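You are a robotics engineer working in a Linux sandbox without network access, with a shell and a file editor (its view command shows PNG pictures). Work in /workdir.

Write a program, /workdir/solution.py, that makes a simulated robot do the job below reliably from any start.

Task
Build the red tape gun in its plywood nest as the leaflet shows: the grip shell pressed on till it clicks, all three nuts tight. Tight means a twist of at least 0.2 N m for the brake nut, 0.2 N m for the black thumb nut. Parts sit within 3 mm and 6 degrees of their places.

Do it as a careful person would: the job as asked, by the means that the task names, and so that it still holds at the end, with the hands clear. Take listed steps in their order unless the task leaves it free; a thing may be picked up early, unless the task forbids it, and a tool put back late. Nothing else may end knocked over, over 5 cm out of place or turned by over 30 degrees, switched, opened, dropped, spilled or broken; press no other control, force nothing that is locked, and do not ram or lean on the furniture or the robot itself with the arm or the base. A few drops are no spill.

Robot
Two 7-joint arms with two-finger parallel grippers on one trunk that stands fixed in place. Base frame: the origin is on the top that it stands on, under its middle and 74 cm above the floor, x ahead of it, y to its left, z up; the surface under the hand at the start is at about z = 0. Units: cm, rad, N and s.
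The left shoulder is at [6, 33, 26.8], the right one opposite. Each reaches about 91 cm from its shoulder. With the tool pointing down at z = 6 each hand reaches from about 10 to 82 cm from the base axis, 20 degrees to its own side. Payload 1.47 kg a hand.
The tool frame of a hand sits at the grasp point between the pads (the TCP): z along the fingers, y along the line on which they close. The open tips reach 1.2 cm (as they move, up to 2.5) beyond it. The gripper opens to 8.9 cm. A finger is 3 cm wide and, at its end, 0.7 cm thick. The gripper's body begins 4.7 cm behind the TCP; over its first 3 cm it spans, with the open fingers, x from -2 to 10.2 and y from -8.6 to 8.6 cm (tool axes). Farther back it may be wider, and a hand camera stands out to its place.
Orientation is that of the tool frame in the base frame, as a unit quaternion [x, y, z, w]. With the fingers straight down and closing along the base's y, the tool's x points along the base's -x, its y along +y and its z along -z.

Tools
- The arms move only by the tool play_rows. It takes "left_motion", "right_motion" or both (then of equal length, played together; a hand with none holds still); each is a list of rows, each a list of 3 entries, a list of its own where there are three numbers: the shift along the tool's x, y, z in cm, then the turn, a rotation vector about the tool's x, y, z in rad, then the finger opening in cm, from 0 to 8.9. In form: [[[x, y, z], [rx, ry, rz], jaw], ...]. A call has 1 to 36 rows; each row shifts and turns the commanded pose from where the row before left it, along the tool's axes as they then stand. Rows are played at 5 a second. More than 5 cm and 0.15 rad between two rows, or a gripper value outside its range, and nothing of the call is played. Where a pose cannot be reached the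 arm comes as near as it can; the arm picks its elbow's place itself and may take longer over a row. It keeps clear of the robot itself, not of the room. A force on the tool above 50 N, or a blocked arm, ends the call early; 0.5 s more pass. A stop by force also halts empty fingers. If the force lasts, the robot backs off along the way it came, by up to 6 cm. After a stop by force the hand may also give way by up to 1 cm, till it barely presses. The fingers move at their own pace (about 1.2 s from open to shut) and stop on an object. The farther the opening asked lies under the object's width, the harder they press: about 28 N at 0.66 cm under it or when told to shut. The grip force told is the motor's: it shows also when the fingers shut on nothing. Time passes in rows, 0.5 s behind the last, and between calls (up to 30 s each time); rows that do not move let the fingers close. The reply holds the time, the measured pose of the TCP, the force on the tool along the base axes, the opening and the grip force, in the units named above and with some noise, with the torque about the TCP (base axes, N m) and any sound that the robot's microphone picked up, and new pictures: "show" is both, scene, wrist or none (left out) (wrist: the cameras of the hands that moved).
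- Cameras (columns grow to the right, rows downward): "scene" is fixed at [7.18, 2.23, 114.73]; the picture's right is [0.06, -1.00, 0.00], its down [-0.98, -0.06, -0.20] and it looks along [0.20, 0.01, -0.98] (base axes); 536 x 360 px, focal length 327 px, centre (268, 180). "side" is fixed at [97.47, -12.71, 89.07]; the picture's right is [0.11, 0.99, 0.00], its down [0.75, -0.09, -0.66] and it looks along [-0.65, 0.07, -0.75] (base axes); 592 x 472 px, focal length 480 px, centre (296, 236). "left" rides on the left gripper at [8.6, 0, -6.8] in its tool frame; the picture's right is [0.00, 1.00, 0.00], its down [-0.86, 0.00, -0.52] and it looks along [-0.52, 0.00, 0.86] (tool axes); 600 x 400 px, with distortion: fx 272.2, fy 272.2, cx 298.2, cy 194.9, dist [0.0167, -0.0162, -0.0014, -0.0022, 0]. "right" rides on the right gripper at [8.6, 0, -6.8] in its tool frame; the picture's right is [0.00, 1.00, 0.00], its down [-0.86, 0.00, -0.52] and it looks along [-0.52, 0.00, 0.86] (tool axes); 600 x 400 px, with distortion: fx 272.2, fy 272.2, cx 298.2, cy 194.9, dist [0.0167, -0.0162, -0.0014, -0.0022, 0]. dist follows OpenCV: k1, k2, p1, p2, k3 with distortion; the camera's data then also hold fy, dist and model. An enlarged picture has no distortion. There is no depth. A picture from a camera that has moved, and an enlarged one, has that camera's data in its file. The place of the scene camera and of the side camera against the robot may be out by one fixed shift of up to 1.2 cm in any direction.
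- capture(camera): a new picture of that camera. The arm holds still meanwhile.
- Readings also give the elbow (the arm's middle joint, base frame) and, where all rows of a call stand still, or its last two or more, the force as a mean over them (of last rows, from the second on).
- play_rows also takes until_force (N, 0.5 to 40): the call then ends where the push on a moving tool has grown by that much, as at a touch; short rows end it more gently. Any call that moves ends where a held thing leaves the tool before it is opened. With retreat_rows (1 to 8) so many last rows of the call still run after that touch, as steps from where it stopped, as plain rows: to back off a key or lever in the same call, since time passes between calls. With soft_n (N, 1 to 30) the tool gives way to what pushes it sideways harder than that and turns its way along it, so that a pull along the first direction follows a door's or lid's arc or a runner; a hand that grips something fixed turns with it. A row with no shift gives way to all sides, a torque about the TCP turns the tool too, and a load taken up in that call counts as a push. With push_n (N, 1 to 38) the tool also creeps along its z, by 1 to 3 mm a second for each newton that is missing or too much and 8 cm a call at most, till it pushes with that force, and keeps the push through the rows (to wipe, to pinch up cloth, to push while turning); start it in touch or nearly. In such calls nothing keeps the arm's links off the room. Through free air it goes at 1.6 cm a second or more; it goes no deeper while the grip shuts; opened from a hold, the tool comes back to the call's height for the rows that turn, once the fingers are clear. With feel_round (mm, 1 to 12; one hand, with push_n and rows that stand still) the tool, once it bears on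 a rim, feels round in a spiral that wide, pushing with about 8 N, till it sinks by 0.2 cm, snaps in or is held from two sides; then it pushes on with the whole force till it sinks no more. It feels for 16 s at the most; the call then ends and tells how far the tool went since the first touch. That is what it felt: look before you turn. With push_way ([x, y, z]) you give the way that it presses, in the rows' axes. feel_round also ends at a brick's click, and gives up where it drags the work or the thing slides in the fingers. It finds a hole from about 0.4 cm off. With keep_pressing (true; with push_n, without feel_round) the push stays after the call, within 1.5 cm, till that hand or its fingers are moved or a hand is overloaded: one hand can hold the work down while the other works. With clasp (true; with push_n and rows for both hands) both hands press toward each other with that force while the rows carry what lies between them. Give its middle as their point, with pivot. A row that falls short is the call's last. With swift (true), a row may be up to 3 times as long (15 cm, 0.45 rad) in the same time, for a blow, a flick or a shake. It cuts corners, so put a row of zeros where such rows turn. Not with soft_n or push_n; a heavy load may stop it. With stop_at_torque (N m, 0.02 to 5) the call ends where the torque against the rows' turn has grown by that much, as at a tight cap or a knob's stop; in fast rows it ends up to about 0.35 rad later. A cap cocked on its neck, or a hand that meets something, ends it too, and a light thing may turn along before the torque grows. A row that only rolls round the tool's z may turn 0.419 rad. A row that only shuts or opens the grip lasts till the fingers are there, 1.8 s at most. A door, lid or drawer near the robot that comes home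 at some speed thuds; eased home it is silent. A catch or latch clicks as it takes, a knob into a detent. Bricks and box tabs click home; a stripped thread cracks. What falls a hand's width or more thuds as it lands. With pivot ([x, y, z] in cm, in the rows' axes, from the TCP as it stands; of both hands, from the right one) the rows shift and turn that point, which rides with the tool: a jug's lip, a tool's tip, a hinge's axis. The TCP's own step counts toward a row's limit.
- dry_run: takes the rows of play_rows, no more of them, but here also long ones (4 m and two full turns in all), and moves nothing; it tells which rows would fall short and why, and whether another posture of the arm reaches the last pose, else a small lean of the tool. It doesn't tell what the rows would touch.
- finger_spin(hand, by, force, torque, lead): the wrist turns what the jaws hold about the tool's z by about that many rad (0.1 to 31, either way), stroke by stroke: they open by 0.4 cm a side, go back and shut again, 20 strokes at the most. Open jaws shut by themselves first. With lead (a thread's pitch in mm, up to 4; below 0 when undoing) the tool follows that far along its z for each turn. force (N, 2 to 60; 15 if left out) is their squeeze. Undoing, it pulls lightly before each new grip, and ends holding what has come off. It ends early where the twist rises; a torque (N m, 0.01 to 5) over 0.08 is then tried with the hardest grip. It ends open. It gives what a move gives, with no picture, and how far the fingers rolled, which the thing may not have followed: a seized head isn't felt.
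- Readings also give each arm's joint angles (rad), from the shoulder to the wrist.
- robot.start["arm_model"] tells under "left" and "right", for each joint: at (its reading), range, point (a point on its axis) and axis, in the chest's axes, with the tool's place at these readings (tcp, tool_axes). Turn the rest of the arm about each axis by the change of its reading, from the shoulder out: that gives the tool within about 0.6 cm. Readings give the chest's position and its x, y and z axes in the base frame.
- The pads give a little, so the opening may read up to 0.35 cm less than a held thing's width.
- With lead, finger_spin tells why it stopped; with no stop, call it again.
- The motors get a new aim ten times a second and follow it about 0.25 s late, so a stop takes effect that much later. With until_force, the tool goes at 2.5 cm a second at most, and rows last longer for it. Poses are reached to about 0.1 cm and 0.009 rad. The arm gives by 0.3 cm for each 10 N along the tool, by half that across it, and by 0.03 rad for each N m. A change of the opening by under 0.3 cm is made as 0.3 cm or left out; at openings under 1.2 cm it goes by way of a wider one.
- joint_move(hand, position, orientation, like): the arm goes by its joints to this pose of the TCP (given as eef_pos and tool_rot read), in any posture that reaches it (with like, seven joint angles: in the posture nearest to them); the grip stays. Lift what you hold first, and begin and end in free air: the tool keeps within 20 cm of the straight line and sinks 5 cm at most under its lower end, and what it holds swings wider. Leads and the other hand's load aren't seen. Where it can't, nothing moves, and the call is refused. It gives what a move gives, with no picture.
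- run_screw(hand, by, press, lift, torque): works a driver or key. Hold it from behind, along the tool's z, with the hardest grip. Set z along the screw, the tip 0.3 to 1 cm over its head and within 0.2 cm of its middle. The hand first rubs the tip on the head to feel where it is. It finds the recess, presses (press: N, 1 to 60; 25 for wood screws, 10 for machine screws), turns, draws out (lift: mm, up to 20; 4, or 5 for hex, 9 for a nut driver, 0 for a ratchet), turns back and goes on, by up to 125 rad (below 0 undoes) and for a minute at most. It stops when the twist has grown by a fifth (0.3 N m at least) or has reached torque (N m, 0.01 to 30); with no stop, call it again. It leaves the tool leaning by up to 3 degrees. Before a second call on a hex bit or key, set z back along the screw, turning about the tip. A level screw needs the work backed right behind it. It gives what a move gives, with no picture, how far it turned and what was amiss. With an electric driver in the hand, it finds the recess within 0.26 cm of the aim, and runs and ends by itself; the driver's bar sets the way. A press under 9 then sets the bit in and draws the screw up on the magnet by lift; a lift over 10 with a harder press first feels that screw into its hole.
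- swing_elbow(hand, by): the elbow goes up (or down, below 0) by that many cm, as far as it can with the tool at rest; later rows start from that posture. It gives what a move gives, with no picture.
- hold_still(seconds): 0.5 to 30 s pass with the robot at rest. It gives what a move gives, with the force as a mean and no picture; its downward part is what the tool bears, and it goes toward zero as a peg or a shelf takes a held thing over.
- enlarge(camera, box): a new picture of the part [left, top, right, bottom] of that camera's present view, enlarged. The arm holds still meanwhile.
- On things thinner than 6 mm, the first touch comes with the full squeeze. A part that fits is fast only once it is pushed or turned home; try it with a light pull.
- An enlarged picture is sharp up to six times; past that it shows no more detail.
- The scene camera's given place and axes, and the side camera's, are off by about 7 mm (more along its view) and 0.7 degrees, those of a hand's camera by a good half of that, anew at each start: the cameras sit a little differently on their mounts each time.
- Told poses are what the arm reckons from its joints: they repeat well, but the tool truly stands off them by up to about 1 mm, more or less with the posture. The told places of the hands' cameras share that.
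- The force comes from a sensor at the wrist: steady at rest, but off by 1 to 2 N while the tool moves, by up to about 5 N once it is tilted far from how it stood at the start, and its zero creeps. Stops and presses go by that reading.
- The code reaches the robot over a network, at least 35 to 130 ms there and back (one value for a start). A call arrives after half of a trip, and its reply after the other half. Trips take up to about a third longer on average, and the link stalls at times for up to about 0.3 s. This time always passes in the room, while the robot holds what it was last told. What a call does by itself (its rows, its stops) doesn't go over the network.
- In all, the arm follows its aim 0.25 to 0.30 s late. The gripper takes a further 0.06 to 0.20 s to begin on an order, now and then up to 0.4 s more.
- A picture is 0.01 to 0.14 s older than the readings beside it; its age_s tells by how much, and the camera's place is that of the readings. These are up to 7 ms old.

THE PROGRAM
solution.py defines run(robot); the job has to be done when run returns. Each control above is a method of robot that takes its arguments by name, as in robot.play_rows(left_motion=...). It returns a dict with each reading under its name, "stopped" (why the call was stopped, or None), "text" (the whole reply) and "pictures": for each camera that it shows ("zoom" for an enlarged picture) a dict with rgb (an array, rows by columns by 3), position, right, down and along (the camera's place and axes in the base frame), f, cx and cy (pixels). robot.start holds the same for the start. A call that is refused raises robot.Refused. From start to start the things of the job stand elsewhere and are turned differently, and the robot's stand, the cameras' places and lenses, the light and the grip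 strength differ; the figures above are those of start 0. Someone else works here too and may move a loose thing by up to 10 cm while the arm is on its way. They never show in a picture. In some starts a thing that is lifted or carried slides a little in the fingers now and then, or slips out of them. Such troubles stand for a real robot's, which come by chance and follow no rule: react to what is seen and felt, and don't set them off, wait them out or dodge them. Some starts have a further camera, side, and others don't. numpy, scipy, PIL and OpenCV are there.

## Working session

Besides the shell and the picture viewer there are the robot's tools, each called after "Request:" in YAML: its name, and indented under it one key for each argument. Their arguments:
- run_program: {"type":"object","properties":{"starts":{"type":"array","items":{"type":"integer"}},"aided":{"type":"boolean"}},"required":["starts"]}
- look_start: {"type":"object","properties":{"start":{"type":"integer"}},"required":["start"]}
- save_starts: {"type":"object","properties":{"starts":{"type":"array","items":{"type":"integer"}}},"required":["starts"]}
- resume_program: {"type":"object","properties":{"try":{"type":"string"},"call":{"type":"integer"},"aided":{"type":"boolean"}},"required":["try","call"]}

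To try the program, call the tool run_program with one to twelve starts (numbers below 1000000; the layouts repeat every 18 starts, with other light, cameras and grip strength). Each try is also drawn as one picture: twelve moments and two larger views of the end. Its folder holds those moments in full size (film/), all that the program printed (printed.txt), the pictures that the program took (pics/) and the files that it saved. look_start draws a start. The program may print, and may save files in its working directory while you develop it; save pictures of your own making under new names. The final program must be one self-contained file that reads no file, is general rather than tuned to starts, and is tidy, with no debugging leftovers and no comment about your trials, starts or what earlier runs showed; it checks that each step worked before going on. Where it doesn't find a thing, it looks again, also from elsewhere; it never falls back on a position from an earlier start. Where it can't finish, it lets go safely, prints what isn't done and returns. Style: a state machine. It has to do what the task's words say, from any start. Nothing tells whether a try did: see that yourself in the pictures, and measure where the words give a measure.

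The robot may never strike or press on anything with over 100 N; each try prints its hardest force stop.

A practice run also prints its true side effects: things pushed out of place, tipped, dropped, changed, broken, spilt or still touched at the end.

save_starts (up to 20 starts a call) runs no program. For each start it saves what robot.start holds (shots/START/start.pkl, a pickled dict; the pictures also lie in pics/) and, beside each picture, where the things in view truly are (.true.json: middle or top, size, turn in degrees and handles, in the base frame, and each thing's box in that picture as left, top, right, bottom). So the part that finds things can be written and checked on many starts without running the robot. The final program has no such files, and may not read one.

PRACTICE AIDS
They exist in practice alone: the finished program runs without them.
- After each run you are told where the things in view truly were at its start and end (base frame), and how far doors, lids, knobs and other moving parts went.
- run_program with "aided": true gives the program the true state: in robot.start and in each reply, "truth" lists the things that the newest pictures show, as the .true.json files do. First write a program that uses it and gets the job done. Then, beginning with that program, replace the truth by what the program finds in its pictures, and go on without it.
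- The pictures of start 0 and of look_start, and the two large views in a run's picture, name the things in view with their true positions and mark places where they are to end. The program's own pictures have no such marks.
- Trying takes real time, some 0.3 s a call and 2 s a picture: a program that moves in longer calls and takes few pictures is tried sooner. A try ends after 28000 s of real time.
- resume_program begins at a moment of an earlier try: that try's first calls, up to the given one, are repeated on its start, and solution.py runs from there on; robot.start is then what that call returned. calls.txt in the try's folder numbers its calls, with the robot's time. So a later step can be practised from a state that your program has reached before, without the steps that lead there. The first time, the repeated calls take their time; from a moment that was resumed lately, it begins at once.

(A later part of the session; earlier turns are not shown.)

Request:
run_program:
  starts: [6,7,9,16]
  aided: true

```text
start 6: the program ran to its end; ended at 2050 s after 1095 calls; force stops 0; side effects: none; picture: runs/023_start6/film.png
truly, at the start (base frame, cm): brake pad middle [28.4, 18.0, 2.0], turned -97.0 degrees; tape hub middle [22.8, -36.1, 2.0], turned 101.0 degrees; blue tape roll middle [21.7, -61.7, 2.4], turned -30.0 degrees; brake spring middle [45.4, 16.3, 1.6], turned 0.0 degrees; brass washer middle [27.0, 6.2, 2.0], turned -97.0 degrees; tape guide middle [14.3, 27.7, 2.5], turned -4.0 degrees; tape wiper middle [45.1, 8.4, 3.5], turned 52.0 degrees; rubber roller middle [56.7, 23.0, 2.5], turned -6.0 degrees; spacer sleeve middle [12.6, 16.6, 2.6], turned 10.0 degrees; spacer sleeve middle [42.1, -1.9, 1.8], turned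 -137.0 degrees; side plate middle [44.4, -44.5, 1.4], turned -96.0 degrees; brake nut middle [49.8, -58.3, 0.8], turned 50.0 degrees; black thumb nut middle [21.5, -18.4, 0.8], turned 39.0 degrees; black thumb nut middle [42.1, -55.2, 0.8], turned 31.0 degrees; grip shell middle [60.3, -46.0, 0.9], turned 77.0 degrees; tape gun leaflet middle [60.1, -12.8, 13.3], turned -90.0 degrees
truly, at the end (base frame, cm): brake pad middle [31.5, -22.6, 1.4], turned -142.0 degrees; tape hub middle [31.6, -22.6, 3.6], turned 139.0 degrees; blue tape roll middle [31.5, -22.6, 4.2], turned 60.0 degrees; brake spring middle [31.5, -22.6, 6.2], turned -30.0 degrees; brass washer middle [31.5, -22.6, 7.0], turned -141.0 degrees; tape guide middle [41.2, -19.3, 3.7], turned -90.0 degrees; tape wiper middle [43.2, -26.6, 3.9], turned -90.0 degrees; rubber roller middle [40.8, -21.4, 3.7], turned -52.0 degrees; spacer sleeve middle [37.8, -16.4, 3.8], turned -123.0 degrees; spacer sleeve middle [39.7, -26.3, 3.8], turned -113.0 degrees; side plate middle [40.4, -21.2, 6.5], turned -90.0 degrees; brake nut middle [31.5, -22.7, 7.9], turned 73.0 degrees; black thumb nut middle [39.7, -26.2, 7.4], turned -7.0 degrees; black thumb nut middle [37.9, -16.4, 7.5], turned 70.0 degrees; grip shell middle [32.6, -10.1, 3.6], turned -90.0 degrees; short divider middle [28.0, -75.5, 3.9], turned -90.0 degrees
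TROUBLE tape guide grasp the left arm was stopped on its way: left hand out of reach, approached as far as the arm can: row 1 (row 1: t
TROUBLE spacer sleeve approach the right arm was stopped on its way: right hand out of reach, approached as far as the arm can: row 25 (row 2
TROUBLE tape hub grasp the tape hub is not between the fingers
TROUBLE tape hub approach the left arm was stopped on its way: left hand out of reach, approached as far as the arm can: row 29 (row 29:
The tape gun is built.
 last: report 1095

start 7: the program ran to its end; ended at 625 s after 682 calls; force stops 0; side effects: none; picture: runs/023_start7/film.png
truly, at the start (base frame, cm): brake pad middle [20.1, 46.5, 2.0], turned -92.0 degrees; tape hub middle [16.4, 9.7, 2.0], turned -147.0 degrees; blue tape roll middle [7.1, -20.8, 2.4], turned 91.0 degrees; brake spring middle [42.9, 31.0, 0.6], turned -155.0 degrees; brass washer middle [19.7, 34.7, 2.0], turned -92.0 degrees; tape guide middle [21.7, 24.3, 2.5], turned -110.0 degrees; tape wiper middle [25.9, 33.9, 3.5], turned -153.0 degrees; rubber roller middle [38.9, 36.6, 3.5], turned -40.0 degrees; spacer sleeve middle [46.5, 48.8, 2.6], turned -75.0 degrees; spacer sleeve middle [42.7, 41.7, 0.6], turned -92.0 degrees; side plate middle [44.8, -9.3, 1.4], turned -77.0 degrees; brake nut middle [20.4, -1.6, 0.8], turned 165.0 degrees; black thumb nut middle [25.1, -23.7, 0.8], turned -106.0 degrees; black thumb nut middle [6.5, -7.9, 0.8], turned 160.0 degrees; grip shell middle [40.2, -28.4, 0.9], turned 62.0 degrees; tape gun frame middle [36.5, 14.1, 5.0], turned -90.0 degrees
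truly, at the end (base frame, cm): brake pad middle [20.1, 46.5, 2.0], turned -92.0 degrees; tape hub middle [16.4, 9.7, 2.0], turned -147.0 degrees; blue tape roll middle [7.1, -20.8, 2.4], turned 91.0 degrees; brake spring middle [42.9, 31.0, 0.6], turned -155.0 degrees; brass washer middle [19.7, 34.7, 2.0], turned -92.0 degrees; tape guide middle [21.8, 24.4, 2.5], turned -110.0 degrees; tape wiper middle [43.3, 3.4, 3.9], turned -89.0 degrees; rubber roller middle [38.9, 36.6, 3.5], turned -40.0 degrees; spacer sleeve middle [46.5, 48.8, 2.6], turned -75.0 degrees; spacer sleeve middle [42.7, 41.7, 0.6], turned -92.0 degrees; side plate middle [44.8, -9.3, 1.4], turned -77.0 degrees; brake nut middle [20.4, -1.6, 0.8], turned 165.0 degrees; black thumb nut middle [25.1, -23.7, 0.8], turned -106.0 degrees; black thumb nut middle [6.5, -7.9, 0.8], turned 160.0 degrees; grip shell middle [32.7, 19.8, 3.6], turned 91.0 degrees; blue candle bulb box middle [25.5, -89.5, 5.0], turned -94.0 degrees
TROUBLE tape guide recover the right arm was stopped on its way: right hand out of reach, approached as far as the arm can: row 2 (row 2:
TROUBLE tape guide recover the right arm was stopped on its way: right hand out of reach, approached as far as the arm can: row 1 (row 1:
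TROUBLE tape guide recover the right arm was stopped on its way: right hand out of reach, approached as far as the arm can: row 1 (row 1:
TROUBLE tape guide recover the right arm was stopped on its way: right hand out of reach, approached as far as the arm can: row 1 (row 1:
TROUBLE tape guide recover the right arm was stopped on its way: right hand out of reach, approached as far as the arm can: row 1 (row 1:
TROUBLE tape guide recover the right arm was stopped on its way: right hand out of reach, approached as far as the arm can: row 1 (row 1:
TROUBLE tape guide recover the right arm was stopped on its way: right hand out of reach, approached as far as the arm can: row 1 (row 1:
Not done, still to fit: tape guide, rubber roller, spacer sleeve, spacer sleeve, side plate, black thumb nut, black thumb nut, brake pad, tape hub, tape roll, b
 last: report 682

start 9: the program ran to its end; ended at 1773 s after 886 calls; force stops 0; side effects: none; picture: runs/023_start9/film.png
truly, at the start (base frame, cm): brake pad middle [22.5, 28.0, 2.0], turned -90.0 degrees; tape hub middle [22.4, -31.9, 2.0], turned -64.0 degrees; blue tape roll middle [9.5, -50.0, 2.4], turned 147.0 degrees; brake spring middle [28.6, 20.4, 1.6], turned -122.0 degrees; brass washer middle [22.5, 16.2, 2.0], turned -90.0 degrees; tape guide middle [28.6, 38.8, 2.5], turned 40.0 degrees; tape wiper middle [30.5, 15.2, 3.5], turned 32.0 degrees; rubber roller middle [6.6, 6.3, 2.5], turned 83.0 degrees; spacer sleeve middle [46.4, 26.9, 2.6], turned 84.0 degrees; spacer sleeve middle [20.9, 20.6, 3.6], turned -14.0 degrees; side plate middle [38.8, -34.8, 1.4], turned -73.0 degrees; brake nut middle [-0.3, -22.9, 0.8], turned 17.0 degrees; black thumb nut middle [20.6, -44.4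, 0.8], turned 48.0 degrees; black thumb nut middle [6.9, -20.6, 0.8], turned 160.0 degrees; grip shell middle [57.2, -33.5, 0.9], turned -80.0 degrees; tape gun leaflet middle [55.0, -0.5, 13.3], turned -92.0 degrees
truly, at the end (base frame, cm): brake pad middle [26.5, -12.6, 1.4], turned -120.0 degrees; tape hub middle [26.5, -12.6, 3.6], turned -33.0 degrees; blue tape roll middle [26.6, -12.7, 4.2], turned -168.0 degrees; brake spring middle [26.5, -12.7, 6.2], turned -153.0 degrees; brass washer middle [26.5, -12.7, 7.0], turned -121.0 degrees; tape guide middle [36.2, -9.2, 3.7], turned -89.0 degrees; tape wiper middle [38.2, -16.6, 3.9], turned -90.0 degrees; rubber roller middle [35.6, -11.4, 3.7], turned 17.0 degrees; spacer sleeve middle [32.8, -6.4, 3.8], turned 70.0 degrees; spacer sleeve middle [34.7, -16.2, 3.8], turned -76.0 degrees; side plate middle [35.4, -11.3, 6.5], turned -90.0 degrees; brake nut middle [26.5, -12.7, 7.9], turned -179.0 degrees; black thumb nut middle [32.9, -6.4, 7.5], turned 115.0 degrees; black thumb nut middle [34.7, -16.2, 7.4], turned 105.0 degrees; grip shell middle [27.6, -0.1, 3.6], turned 90.0 degrees; tape gun frame middle [31.4, -5.8, 5.0], turned -90.0 degrees
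TROUBLE tape hub grasp the tape hub is not between the fingers
TROUBLE  finish the right arm found no way to its rest
The tape gun is built.
 last: report 886

start 16: the program ran to its end; ended at 1683 s after 788 calls; force stops 0; side effects: none; picture: runs/023_start16/film.png
truly, at the start (base frame, cm): brake pad middle [23.6, 39.6, 2.0], turned -93.0 degrees; tape hub middle [15.1, 3.3, 2.0], turned -113.0 degrees; blue tape roll middle [3.1, -14.7, 2.4], turned -147.0 degrees; brake spring middle [13.7, 24.7, 0.6], turned 77.0 degrees; brass washer middle [23.0, 27.8, 2.0], turned -93.0 degrees; tape guide middle [27.5, 32.7, 3.5], turned -178.0 degrees; tape wiper middle [45.3, 31.9, 0.9], turned 63.0 degrees; rubber roller middle [52.7, 35.9, 2.5], turned -124.0 degrees; spacer sleeve middle [43.0, 15.8, 2.6], turned -81.0 degrees; spacer sleeve middle [17.3, 17.4, 2.6], turned -154.0 degrees; side plate middle [33.9, -24.4, 1.4], turned -59.0 degrees; brake nut middle [42.8, -7.1, 0.8], turned 50.0 degrees; black thumb nut middle [20.1, -42.5, 0.8], turned 29.0 degrees; black thumb nut middle [25.6, -13.4, 0.8], turned 117.0 degrees; grip shell middle [18.0, -30.6, 0.9], turned -172.0 degrees; tape gun leaflet middle [56.4, 8.0, 13.3], turned -90.0 degrees
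truly, at the end (base frame, cm): brake pad middle [23.6, 39.6, 2.0], turned -93.0 degrees; tape hub middle [15.1, 3.3, 2.0], turned -113.0 degrees; blue tape roll middle [3.1, -14.7, 2.4], turned -147.0 degrees; brake spring middle [13.7, 24.7, 0.6], turned 77.0 degrees; brass washer middle [23.0, 27.8, 2.0], turned -93.0 degrees; tape guide middle [27.5, 32.7, 3.5], turned -178.0 degrees; tape wiper middle [56.0, 44.9, 0.3], turned 0.0 degrees; rubber roller middle [52.7, 35.9, 2.5], turned -124.0 degrees; spacer sleeve middle [43.0, 15.8, 2.6], turned -81.0 degrees; spacer sleeve middle [17.3, 17.4, 2.6], turned -154.0 degrees; side plate middle [33.9, -24.4, 1.4], turned -59.0 degrees; brake nut middle [42.8, -7.1, 0.8], turned 50.0 degrees; black thumb nut middle [20.1, -42.5, 0.8], turned 29.0 degrees; black thumb nut middle [25.6, -13.4, 0.8], turned 117.0 degrees; grip shell middle [27.7, 9.8, 3.6], turned 90.0 degrees; brown bulb tray middle [29.0, -80.5, 4.0], turned -90.0 degrees
Not done, still to fit: tape wiper, tape guide, rubber roller, spacer sleeve, spacer sleeve, side plate, black thumb nut, black thumb nut, brake pad, tape hub,
 last: report 788
```

```bash
cd /workdir && ls && wc -l dev/src/*.py && ls runs | tail -20
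```

```text
all_truth.txt
dev
pics
runs
shots
show.py
solution.py
start0
  221 dev/src/10_geom.py
   45 dev/src/20_frame.py
  264 dev/src/25_parts.py
  158 dev/src/30_view.py
   38 dev/src/35_fit.py
  119 dev/src/37_search.py
  171 dev/src/40_arm.py
  144 dev/src/50_bench.py
  150 dev/src/55_grasp.py
  209 dev/src/60_finder.py
  507 dev/src/70_job.py
 2026 total
016_start3
016_start4
016_start5
016_start8
017_start4
018_start4
019_start1
019_start3
019_start6
019_start8
020_start1
020_start3
020_start6
020_start8
021_start6
022_start1
023_start16
023_start6
023_start7
023_start9
```

```bash
cd /workdir && cat dev/src/40_arm.py
```

```text
# ---------------------------------------------------------------- the arms

OPEN = 8.9
CAMERA_MOUNT = shift(8.66, 0.0, -6.77) @ turn(y=-0.5436) @ turn(z=math.pi / 2)
ROWS_PER_CALL = 36
WIND_OFFSET = 0.25
SHOULDER_HEIGHT, WRIST_SPAN = 26.8, 24.5


class Trouble(Exception):
    """Something did not go as planned; the text says what."""


def fingertip(opening):
    """How far the tips reach beyond the TCP."""
    return float(np.interp(opening, (0.0, 2.6, 3.6, 5.0, 7.0, OPEN), (2.5, 2.52, 2.46, 2.31, 1.89, 1.23)))


@functools.lru_cache(maxsize=None)
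def gripper(opening, with_camera=True):
    """The gripper at this opening, in the tool's axes."""
    tip, half, shape = fingertip(opening), opening / 2, Shape()
    finger = ((1.5, 0.0, 0.7, 4.0, 0.0), (0.9, 0.7, 1.25, 4.0, 0.85), (1.5, 0.1, 1.5, 5.2, 3.8),
              (1.1, 0.5, 4.15, 10.0, 5.2))
    for side, (wide, inner, outer, back, front) in itertools.product((-1, 1), finger):
        outline = rectangle(-wide, wide, *sorted((side * (half + inner), side * (half + outer))))
        shape.block(outline, tip - back, tip - front)
    shape.block(rectangle(-2.4, 2.4, -5.0, 5.0), -8.0, -4.4)
    if with_camera:
        shape.block(rectangle(2.0, 11.5, -2.3, 2.3), -12.0, -5.6).block(rectangle(-5.6, 4.0, -5.0, 5.0), -17.0, -7.8)
    return Kind("gripper", shape)


def pointing_down(position, toward):
    """The tool pose with the fingers straight down and the camera on the side of the heading toward."""
    return shift(*position) @ turn(z=toward) @ turn(x=math.pi)


def backed_off(tool, by):
    """The tool's pose drawn up as steeply as the pads can slide off what lies between them."""
    return shift(*(by * unit(UP - tool[2, 1] * tool[:3, 1]))) @ tool


class Arm:
    """One arm with its gripper and its camera."""

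    def __init__(self, robot, hand):
        self.robot, self.hand = robot, hand
        self.side = 1 if hand == "left" else -1
        self.shoulder = np.array([6.0, 33.0 * self.side])
        self.lens = robot.start["pictures"][hand]
        self.mount = CAMERA_MOUNT
        self.calibrated = False
        self.jaw = OPEN
        self.load, self.hold = None, None
        self.heard, self.way_back = "", []
        self.read(robot.start)

    def read(self, reply):
        rotation = Rotation.from_quat(reply[f"{self.hand}_tool_rot"]).as_matrix()
        self.tool = self.aim = pose(rotation, reply[f"{self.hand}_eef_pos"])
        self.heard += str(reply.get("heard", ""))
        self.width = reply[f"{self.hand}_gripper_width"]
        self.force = np.array(reply[f"{self.hand}_force"])
        self.wrist_joint = reply[f"{self.hand}_joint angles"][6]
        self.elbow_height = reply[f"{self.hand}_elbow"][2]
        if self.load:
            self.load.where = self.tool @ self.hold
        return reply

    def polar(self, tool):
        """A pose as radius and bearing from the shoulder, height, and the angle of the last joint."""
        x, y = tool[:2, 3] - self.shoulder
        bearing = math.atan2(y, x)
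        wind = wrap(self.side * (heading(tool) - bearing) + WIND_OFFSET)
        return np.array([math.hypot(x, y), bearing, tool[2, 3], wind])

    def discomfort(self, tool):
        """How far a pose has the wrist from where it suits the arm: 0 there, and 1 at about the limit of its reach."""
        wrist = place(tool, (0.0, 0.0, -WRIST_SPAN))
        span = np.linalg.norm(wrist - (*self.shoulder, SHOULDER_HEIGHT))
        from_other = np.linalg.norm(wrist[:2] - self.shoulder * [1, -1])
        return max(0.0, (25.0 - span) / 5.0, (span - 64.0) / 7.0, (20.0 - from_other) / 3.5)

    def arc(self, target, height, inside=None):
        """Waypoints up to height, round the shoulder (by way of the radius inside) and down to target."""
        start, end = self.polar(self.tool), self.polar(target)
        start[3] = self.wrist_joint + wrap(start[3] - self.wrist_joint)
        start[2], end[2] = max(start[2], height), max(end[2], height)
        tilts = [turn(z=-heading(tool)) @ pose(tool[:3, :3]) for tool in (self.tool, target)]
        count = math.ceil(max(1.0, abs(end[1] - start[1]) / 0.3, abs(end[3] - start[3]) / 0.8, 5 * bool(inside)))
        waypoints = []
        for share in np.linspace(0, 1, count + 1):
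            radius, bearing, z, wind = start + share * (end - start)
            if inside and 0 < share < 1:
                radius = inside
            position = self.shoulder + radius * np.array([math.cos(bearing), math.sin(bearing)])
            yaw = bearing + self.side * (wind - WIND_OFFSET)
            waypoints.append(shift(*position, z) @ turn(z=yaw) @ blend(*tilts, share))
        return waypoints + [target]

    def rows(self, poses):
        return [[place(inverse(a), b[:3, 3]).tolist(), rotation_between(a, b).tolist(), self.jaw]
                for a, b in zip([self.aim] + poses, poses)]

    def reaches(self, waypoints):
        try:
            reply = self.robot.dry_run(**{f"{self.hand}_motion": self.rows(waypoints)})
        except self.robot.Refused:
            return False
        return not any("fall short" in key for key in reply)

    def play(self, poses, **options):
        """One row to each pose; gives why the call ended early, if it did.

        Rows are relative to the arm's aim, which is not told. It is kept here, and drawn toward the measured
        pose while nothing pushes the hand off it.
        """
        rows = {f"{self.hand}_motion": self.rows(poses)}
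        reply = self.read(self.robot.play_rows(**rows, show="none", **options))
        stopped = reply["stopped"] or next((f"{key}: {reply[key]}" for key in reply if "out of reach" in key), None)
        if not stopped and np.linalg.norm(self.force) > 3.0:
            self.aim = poses[-1]
        elif not stopped and distance(self.tool, poses[-1]) < 0.2:
            self.aim = blend(poses[-1], self.tool, 0.3)
        return stopped

    def follow(self, waypoints, step=4.0, **options):
        """Move through the waypoints by at most step a row; gives why the move ended early, if it did."""
        poses = in_steps([self.aim] + waypoints, step, 0.14)
        poses += poses[-1:]
        for first in range(0, len(poses), ROWS_PER_CALL):
            stopped = self.play(poses[first:first + ROWS_PER_CALL], **options)
            if stopped:
                return stopped
        return None

    def move(self, waypoints, step=4.0):
        """Follow waypoints on which nothing is expected to be in the way."""
        stopped = self.follow(waypoints, step)
        if stopped:
            raise Trouble(f"the {self.hand} arm was stopped on its way: {stopped}")

    def feel_for_hole(self, width):
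        """Press the held part down lightly and feel round, width (mm) wide, till it sinks."""
        self.play([self.aim] * 2, push_n=5.0, feel_round=width, push_way=(-self.tool[2, :3]).tolist())
        self.aim = self.tool

    def rise(self, height):
        self.move([backed_off(self.tool, height)], step=1.5)

    def raise_elbow(self):
        if self.elbow_height < 54.0:
            self.read(self.robot.swing_elbow(hand=self.hand, by=56.0 - self.elbow_height))

    def set_jaw(self, opening):
        self.jaw = float(np.clip(opening, 0.0, OPEN))
        self.play([self.aim] * 2)

    def picture(self, points):
        """An enlarged picture that takes in the points."""
        local = place(inverse(self.tool @ self.mount), points)
        pixels = [self.lens["cx"], self.lens["cy"]] + self.lens["f"] * local[:, :2] / np.maximum(local[:, 2:], 1.0)
        size = np.array(self.lens["rgb"].shape[1::-1], float)
        low, high = np.clip(pixels.min(0), 0, size), np.clip(pixels.max(0), 0, size)
        half = size / 2 * np.clip(((high - low) / size).max(), 1 / 6, 0.999)
        middle = np.clip((low + high) / 2, half, size - half)
        box = np.r_[middle - half, middle + half]
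        return self.robot.enlarge(camera=self.hand, box=box.tolist())["pictures"]["zoom"]
```

```bash
cd /workdir && cat dev/src/70_job.py
```

```text
# ---------------------------------------------------------------- the job, as a state machine

HOVER = 7.0
MOST_TROUBLES, MOST_APPROACHES, MOST_REMEDIES = 8, 14, 3
IN_HAND = (0.12, 0.04, 0.04, 0.008, 0.02, 0.015)
SLID_IN_HAND = (0.6, 0.06, 0.6, 0.02, 0.25, 0.03)
ON_PIN = (0.08, 0.08, 0.3, 0.02, 0.02, 0.15)
SNAP_FORCE, NUDGE_FORCE, NUT_TORQUE = 46.0, 8.0, 0.32
THREAD_LENGTH = 0.55


@dataclass
class Step:
    """A part's seat in the frame's axes and the height of its underside when it first meets the frame.

    straddle is the opening at which the fingertips can press on the part; a nut has a pitch (mm).
    """
    kind: Kind
    seat: np.ndarray
    entry: float
    straddle: float = 0.0
    pitch: float = 0.0

    @property
    def height(self):
        return self.seat[2, 3]

    @property
    def is_fastened(self):
        return self.kind is SHELL or self.pitch > 0.0


def on_pins(pins, height):
    return shift(*pins[0], height) @ turn(z=math.atan2(*np.subtract(pins[1], pins[0])[::-1]))


STEPS = (
    Step(SHELL, shift(*GRIP_MIDDLE, GRIP_TOP + 0.05) @ turn(z=math.pi / 2), 3.5),
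    Step(WIPER, on_pins(WIPER_PINS, NEST_TOP - 0.05), THIN_PIN_TOP),
    Step(GUIDE, on_pins(GUIDE_PINS, FRAME_TOP), THIN_PIN_TOP),
    Step(ROLLER, shift(*ROLLER_PIN, FRAME_TOP), ROLLER_PIN_TOP, 1.2),
    *(Step(SLEEVE, shift(*post, FRAME_TOP), POST_TOP, 0.9) for post in POSTS),
    Step(PLATE, shift(*ROLLER_PIN, 6.4), POST_TOP, 1.5),
    *(Step(THUMB_NUT, shift(*post, 6.7), POST_TOP, pitch=1.0) for post in POSTS),
    Step(PAD, shift(*SPINDLE, FRAME_TOP), SPINDLE_TOP, 1.5),
    Step(HUB, shift(*SPINDLE, 1.6), SPINDLE_TOP, 1.3),
    Step(ROLL, shift(*SPINDLE, 1.75), 4.55),
    Step(SPRING, shift(*SPINDLE, 5.6), SPINDLE_TOP, 1.05),
    Step(WASHER, shift(*SPINDLE, 6.8), SPINDLE_TOP, 1.2),
    Step(BRAKE_NUT, shift(*SPINDLE, 7.2), SPINDLE_TOP, pitch=1.25),
)


def around(thing, margin):
    return np.vstack([thing.corners + margin * way for way in (*np.eye(3), *-np.eye(3))])


class Job:
    """Each state is a method that gives the next state.

    Once:      start, find_frame, calibrate, take_stock
    Each part: choose_part, (seek), approach, locate, grasp, (set_down), carry, align, engage, lower, let_go,
               inspect, (snap, tighten, loosen, nudge)
    Otherwise: recover, give_up, finish, report
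    """

    def __init__(self, robot):
        self.robot, self.bench = robot, Bench(robot)
        self.finder = Finder(self.bench)
        self.is_stocked, self.done, self.doubts = False, 0, []
        self.arm = self.pick = self.landing = self.after_grasp = None
        self.begin_step(None)

    def begin_step(self, part):
        self.part, self.failed_picks = part, []
        self.troubles = self.approaches = self.remedies = 0
        self.is_placed = self.is_fast = False

    @property
    def step(self):
        return STEPS[self.done]

    @property
    def frame(self):
        return self.finder.frame

    @property
    def seat(self):
        return self.frame.where @ self.landing.where

    # ---- getting to know the bench

    def start(self):
        for arm in self.bench.arms:
            arm.follow([shift(-3.0, 0.0, HIGH_HEIGHT - arm.tool[2, 3]) @ arm.tool])
        return self.find_frame

    def find_frame(self):
        self.finder.find_frame(self.troubles)
        return self.calibrate

    def calibrate(self):
        for arm in self.bench.by_nearness(self.frame.centre):
            if not arm.calibrated:
                self.finder.calibrate(arm, self.troubles)
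        return self.take_stock

    def take_stock(self):
        self.finder.take_stock()
        if self.finder.missing() and self.finder.rounds < 3:
            return self.take_stock
        self.is_stocked = True
        return self.choose_part

    # ---- fetching a part

    def choose_part(self):
        if self.done == len(STEPS):
            return self.finish
        self.begin_step(next((part for part in self.finder.loose if part.kind is self.step.kind), None))
        return self.approach if self.part else self.seek

    def seek(self):
        """Look for a part that is not where it was, or that has not shown yet."""
        finder, kind = self.finder, self.step.kind
        if not self.part:
            finder.take_stock()
            self.part = next((part for part in finder.loose if part.kind is kind), None)
        elif not finder.find_again(self.part):
            raise Trouble(f"the {kind.name} was not found again")
        if not self.part:
            raise Trouble(f"the {kind.name} was not found")
        self.is_placed = False
        return self.approach

    def fitters(self):
        """The arms that may put the part on: those that are neither folded up nor stretched out there, if any."""
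        seat = self.frame.where @ self.step.seat
        arms = self.bench.by_nearness(seat[:, 3])
        return [arm for arm in arms if 24.0 < arm.polar(seat)[0] < 71.0] or arms

    def seatings(self, arm, pick):
        is_fit = pick.grip.exact and arm in self.fitters()
        rests = turned_alike(self.step.kind, self.frame.where @ self.step.seat) if is_fit else ()
        return landings(self.bench, arm, self.part, pick.grip, pick.hold, rests, MOST_DROP)

    def plans(self):
        """Picks, each with its arm and the state to follow it: straight to the seat, or by way of the table."""
        part = self.part
        arms = self.bench.by_nearness(part.centre, self.frame.centre)
        options = functools.lru_cache(maxsize=None)(functools.partial(picks, self.bench, part=part))

        def leaves_it(grade):
            return lambda _, pick: table_rest(part.kind, pick.grip, pick.hold)[0] == grade

        stages = [(self.carry, self.seatings, SLOPES[:1]), (self.set_down, leaves_it(STANDS), SLOPES),
                  (self.carry, self.seatings, SLOPES[1:])]
        stages += [(self.set_down, leaves_it(grade), SLOPES) for grade in (RIGHTS_ITSELF, LIES_ON_SIDE, LIES_ANYHOW)]
        for state, suits, choices in stages:
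            for slopes, arm in itertools.product(choices, arms):
                untried = (pick for pick in options(arm, slopes=slopes) if not self.has_failed(pick))
                for pick in itertools.islice((pick for pick in untried if suits(arm, pick)), 4):
                    yield arm, pick, state

    def has_failed(self, pick):
        return any(distance(pick.tool, tool) < 0.4 and angle_between(pick.tool, tool) < 0.2
                   for tool in self.failed_picks)

    def approach(self):
        self.approaches += 1
        if self.approaches > MOST_APPROACHES:
            return self.give_up
        for arm, pick, state in self.plans():
            self.bench.call_on(arm)
            arm.jaw = pick.opening
            if self.bench.travel(arm, backed_off(pick.tool, HOVER), [pick.tool]):
                self.arm, self.pick, self.after_grasp, self.is_placed = arm, pick, state, False
                self.part.where = pick.tool @ pick.hold
                return self.locate
        self.failed_picks.clear()
        raise Trouble(f"no hand can take the {self.part.kind.name}")

    def clear_height(self):
        """How far above its grasp the hand's tips are clear of the part."""
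        tips = Thing(gripper(round(self.pick.opening, 1)), self.pick.tool).corners[:, 2].min()
        return self.part.corners[:, 2].max() + 1.0 - tips

    def locate(self):
        """Look at the part from the hover and again from just above it: it may have been moved."""
        arm, part = self.arm, self.part
        for is_near in (False, True):
            if is_near:
                arm.move([backed_off(self.pick.tool, self.clear_height())])
            view = self.bench.view(arm, around(part, 1.2))
            where, score = fit(part.kind, part.where, [view], STANDING, (0.3, 0.2, 0.1, 0.05, 0.03))
            if score < 0.5 * part.kind.clarity:
                return self.seek
            part.where, old = where, self.pick
            self.pick = plan_pick(self.bench, arm, part, where, old.grip, old.tilt, old.aside, margin=0.1)
            if not self.pick:
                self.pick = old
                self.failed_picks.append(old.tool)
                return self.approach
        return self.grasp

    def check_grip(self):
        if not self.is_gripping():
            raise Trouble(f"the {self.part.kind.name} is not between the fingers")

    def is_gripping(self):
        return -0.45 < self.arm.width - self.pick.grip.width < 0.25

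    def grasp(self):
        arm, part, pick = self.arm, self.part, self.pick
        self.failed_picks.append(pick.tool)
        arm.move([backed_off(pick.tool, self.clear_height() - 0.5)])
        arm.follow([pick.tool], step=0.4, until_force=5.0)
        missed = place(inverse(arm.tool), pick.tool[:3, 3])
        if np.linalg.norm(missed) > 0.3:
            raise Trouble(f"the fingers met something on their way to the {part.kind.name}")
        pick.hold = shift(missed[0], 0.0, missed[2]) @ pick.hold
        arm.set_jaw(0.0)
        self.check_grip()
        self.failed_picks.pop()
        arm.load, arm.hold, arm.heard = part, pick.hold, ""
        arm.rise(HOVER)
        return self.after_grasp

    def sight_load(self):
        """See how the part lies in the hand, where it may have slid; gives the view and whether it was seen."""
        self.check_grip()
        arm, part = self.arm, self.part
        view = self.bench.view(arm, np.vstack([around(part, 0.8), part.corners - 2.0 * UP]))
        expected = arm.tool @ self.pick.hold
        where, score = fit(part.kind, expected, [view], IN_HAND, (0.12, 0.07, 0.04, 0.025), arm.tool)
        slid, better = fit(part.kind, expected, [view], SLID_IN_HAND, (0.4, 0.25, 0.12, 0.07, 0.04, 0.025), arm.tool)
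        is_seen = max(score, better) > 0.4 * part.kind.clarity
        if is_seen and better > score + 0.08:
            where, self.pick.hold = slid, inverse(arm.tool) @ slid
        if is_seen:
            arm.hold, part.where = inverse(arm.tool) @ where, where
        return view, is_seen

    def release(self):
        self.arm.load = None
        self.arm.set_jaw(self.pick.grip.width + RELEASE_PLAY)
        self.arm.rise(HOVER)

    def put_aside(self):
        """Leave the part on a free spot of the table, upright if the hold allows it; false if there is no way."""
        bench, arm, part, grip = self.bench, self.arm, self.part, self.pick.grip
        self.sight_load()
        grade, rest = table_rest(part.kind, grip, arm.hold)
        (_, right), (_, left) = self.finder.area
        area = ((14.0, right + 6.0), (58.0, left - 6.0))
        radius = part.kind.radius * (1.0 if grade == STANDS else 1.4)
        takers = [arm] if arm in self.fitters() else [arm, self.fitters()[0]]
        for spot in bench.free_spots(takers, area, radius, self.frame.centre)[:12]:
            rests = [shift(*spot) @ turn(z=yaw) @ rest for yaw in np.arange(16) * FULL_TURN / 16]
            for landing in landings(bench, arm, part, grip, arm.hold, rests, MOST_DROP_ON_TABLE + 0.1)[:3]:
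                tool = backed_off(landing.where @ inverse(arm.hold), landing.drop)
                if bench.travel(arm, shift(z=1.5) @ tool, [tool]):
                    arm.follow([shift(z=-0.1) @ tool], step=0.2, until_force=3.0)
                    self.release()
                    part.where = landing.where
                    return True
        return False

    def set_down(self):
        """Put the part down, to take it anew."""
        if not self.put_aside():
            raise Trouble(f"there is no free spot for the {self.part.kind.name}")
        return self.approach if lean(self.part.where) < 0.01 and not self.troubles else self.seek

    # ---- putting a part on

    def carry(self):
        arm = self.arm
        for landing in self.seatings(arm, self.pick)[:6]:
            tool = landing.where @ inverse(arm.hold)
            hover = shift(z=self.step.entry + 2.0 - self.step.height) @ tool
            if self.bench.travel(arm, hover, [shift(z=landing.drop) @ tool]):
                self.landing = Landing(inverse(self.frame.where) @ landing.where, landing.drop)
                return self.align
        return self.set_down

    def align(self):
        """Bring the part just above its pin, by pictures of both: the frame has play in its pocket."""
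        arm, entry = self.arm, self.step.entry
        for gaps in ((1.2, 0.7), (0.3,)):
            close, is_seen = self.sight_load()
            if not is_seen:
                raise Trouble(f"the {self.part.kind.name} does not show as it should in the hand")
            self.finder.follow_frame([close, self.bench.view(arm, self.frame.corners)])
            for gap in gaps:
                arm.move([shift(z=entry + gap - self.seat[2, 3]) @ self.seat @ inverse(arm.hold)])
        return self.engage

    def sink(self, underside, step, force):
        """Move the part straight toward this height till it meets something; gives the height reached."""
        arm = self.arm
        arm.follow([shift(z=underside - (arm.aim @ arm.hold)[2, 3]) @ arm.aim], step=step, until_force=force)
        self.check_grip()
        return self.part.where[2, 3]

    def engage(self):
        step = self.step
        if self.sink(max(step.height, step.entry - 0.7), 0.15, 3.5) > step.entry - 0.3:
            self.arm.feel_for_hole(3.0)
        self.sight_load()
        if self.part.where[2, 3] > step.entry - 0.3 or lean(self.part.where) > 0.15:
            raise Trouble(f"the {step.kind.name} did not go on")
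        return self.lower

    def lower(self):
        """Take the part down as far as the fingers can go; it may catch where a thread ends."""
        step = self.step
        goal = step.height + (THREAD_LENGTH if step.pitch else self.landing.drop)
        for attempt in range(4):
            reached = self.sink(goal, 0.3, 5.0)
            if reached < goal + (0.6 if step.is_fastened else 0.3) or attempt == 3:
                break
            if attempt == 2:
                self.arm.feel_for_hole(1.5)
            else:
                self.sink(min(step.entry - 0.3, reached + 0.3), 0.3, 5.0)
        return self.let_go

    def let_go(self):
        self.is_placed = True
        self.release()
        return self.inspect

    # ---- checking a part, and making it fast

    def sight_placed(self):
        """Find the part at any height on its pin, from two sides or more; false if it is not there."""
        part, step, seat = self.part, self.step, self.seat
        part.where, toward = seat, heading(self.arm.tool)
        points = np.vstack([around(part, 1.2), part.corners + (step.entry - step.height) * UP])
        views = []
        for sides in ((0.0, 1.6), (-1.6, 0.8)):
            looks = (self.bench.look(self.arm, points, 8.0 + np.ptp(points[:, 2]) / 2, toward + side, 0.66)
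                     for side in sides)
            views += filter(None, looks)
            trials = [(0.0, None)]
            for above in np.arange(0.0, step.entry - step.height + 0.1, 0.45):
                where, score = fit(part.kind, shift(z=above) @ seat, views, ON_PIN, (0.2, 0.1, 0.05, 0.03))
                if np.linalg.norm((where - seat)[:2, 3]) < 0.4 and where[2, 3] > seat[2, 3] - 0.3:
                    trials.append((score * (0.9 if above else 1.0), where))
            score, where = max(trials, key=lambda trial: trial[0])
            if score > 0.45 * part.kind.clarity:
                part.where = where
                return True
        return False

    def inspect(self):
        step = self.step
        if not self.sight_placed() and not self.is_fast:
            return self.seek
        is_home = self.part.where[2, 3] < self.seat[2, 3] + 0.25 and lean(self.part.where) < 0.08
        if is_home and self.is_fast == step.is_fastened:
            return self.next_part
        self.remedies += 1
        if self.remedies > MOST_REMEDIES and self.is_fast:
            self.doubts.append(f"the {step.kind.name} is fast, but seems to sit too high")
            return self.next_part
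        if step.pitch:
            return self.give_up if self.remedies > MOST_REMEDIES else self.loosen if self.is_fast else self.tighten
        if self.remedies > MOST_REMEDIES:
            self.remedies = 0
            return self.approach
        return self.snap if step.kind is SHELL else self.nudge

    def go_above(self, tools, opening):
        """Take the hand above the handiest of these poses; gives that pose."""
        bench, arm = self.bench, self.arm
        arm.jaw = opening
        tools = [tool for tool in tools if is_likely_in_reach(arm, tool)]
        for tool in sorted(tools, key=lambda tool: strain(bench, arm, tool, opening, (self.part,)))[:4]:
            above = self.step.entry + 1.5 + fingertip(opening) - tool[2, 3]
            if bench.travel(arm, shift(z=max(2.5, above)) @ tool, [tool]):
                return tool
        raise Trouble(f"the hand found no way to the {self.part.kind.name}")

    def touch_top(self, along, force):
        """Bring the fingertips down on the part, along from its grip, till they push with this force."""
        part, step = self.part, self.step
        spot = part.kind.grips[0].axes[:2, 3] + (along, 0.0)
        top = place(part.where, (*spot, 2 * part.kind.middle[2])) + fingertip(step.straddle) * UP
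        ways = [heading(self.seat @ grip.axes) for grip in part.kind.grips if grip.exact]
        tool = self.go_above([pointing_down(top, way) for way in ways], step.straddle)
        self.arm.follow([shift(z=self.seat[2, 3] - part.where[2, 3] - 0.2) @ tool], step=0.25, until_force=force)

    def nudge(self):
        self.touch_top(0.0, NUDGE_FORCE)
        self.arm.rise(HOVER)
        return self.inspect

    def snap(self):
        """Press on the shell ever harder till it clicks: in its middle, or else over one of its studs."""
        arm = self.arm
        self.touch_top((0.0, STUD_SPAN, -STUD_SPAN)[self.remedies - 1], 5.0)
        arm.heard = "" if self.is_fast else arm.heard
        for _ in range(14):
            if "snap" in arm.heard or arm.force[2] > SNAP_FORCE:
                break
            deeper = min(0.3, 0.035 * (SNAP_FORCE + 1.5 - arm.force[2]))
            arm.play([shift(*(0.01 * arm.force[:2]), -deeper) @ arm.aim] * 3)
        self.is_fast = self.is_fast or "snap" in arm.heard
        arm.rise(HOVER)
        return self.inspect

    def straddle_nut(self):
        """Set the open fingers round the nut on its thread; gives the tool's pose."""
        grip = self.part.kind.grips[0]
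        tcp = place(self.part.where, grasp_of(grip)[:3, 3]) + 0.15 * UP
        tool = self.go_above([pointing_down(tcp, way) for way in np.arange(12) * FULL_TURN / 12], grip.width + 1.2)
        self.arm.follow([tool], step=0.4, until_force=5.0)
        if distance(self.arm.tool, tool) > 0.4:
            raise Trouble(f"the fingers met something on their way to the {self.part.kind.name}")
        return tool

    def tighten(self):
        arm, step = self.arm, self.step
        tool = self.straddle_nut()
        lowest = tool[2, 3] + self.seat[2, 3] - self.part.where[2, 3] + 0.2
        for _ in range(5):
            reply = arm.read(self.robot.finger_spin(hand=arm.hand, by=20.0, force=20.0, torque=NUT_TORQUE,
                                                    lead=step.pitch))
            self.is_fast = "rose to the torque" in (reply["stopped"] or "")
            if self.is_fast:
                break
            arm.move([pointing_down((*tool[:2, 3], max(lowest, arm.tool[2, 3])), heading(arm.tool))])
        arm.rise(HOVER)
        return self.inspect

    def loosen(self):
        """Back off a nut that got tight before it was home, so that it can start afresh."""
        self.straddle_nut()
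        self.is_fast = False
        self.arm.read(self.robot.finger_spin(hand=self.arm.hand, by=-12.0, force=40.0, lead=-self.step.pitch))
        self.arm.set_jaw(self.arm.jaw)
        self.arm.rise(HOVER)
        return self.inspect

    def next_part(self):
        self.finder.loose.remove(self.part)
        self.part.where = self.seat
        self.done += 1
        return self.choose_part

    # ---- troubles, and the end

    def after_trouble(self, state, trouble):
        print(f"Trouble in {state.__name__}: {trouble}")
        self.troubles += 1
        if state in (self.give_up, self.finish):
            return self.finish if state == self.give_up else self.report
        if self.troubles > MOST_TROUBLES:
            return self.give_up
        return self.recover if self.is_stocked else state

    def recover(self):
        """Lift the hand clear, and go on from what it holds."""
        arm = self.bench.working
        if arm.load and self.is_gripping():
            arm.rise(3.0)
            return self.carry if self.troubles % 2 else self.set_down
        if arm.load:
            arm.load.where, arm.load = shift(z=-arm.load.corners[:, 2].min()) @ arm.load.where, None
        arm.set_jaw(max(arm.jaw, self.pick.opening if self.pick else 0.0))
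        arm.rise(max(0.0, min(HOVER, CRUISE_HEIGHT - arm.tool[2, 3])))
        return self.inspect if self.is_placed else self.seek

    def give_up(self):
        """Put down what is held, where it does no harm."""
        arm = self.bench.working
        if arm and arm.load:
            arm.follow([shift(z=HOVER) @ arm.tool], step=1.0)
            if not (self.is_gripping() and self.put_aside()):
                arm.follow([shift(z=-arm.load.corners[:, 2].min()) @ arm.tool], step=0.5, until_force=4.0)
                self.release()
        return self.finish

    def finish(self):
        for arm in self.bench.arms:
            self.bench.park(arm)
        return self.report

    def report(self):
        missing = [step.kind.name for step in STEPS[self.done:]]
        print(f"Not done, still to fit: {', '.join(missing)}." if missing else "The tape gun is built.")
        for doubt in self.doubts:
            print(f"In doubt: {doubt}.")


def run(robot):
    job = Job(robot)
    state = job.start
    while state:
        try:
            state = state()
        except (Trouble, robot.Refused) as trouble:
            state = job.after_trouble(state, trouble)
```

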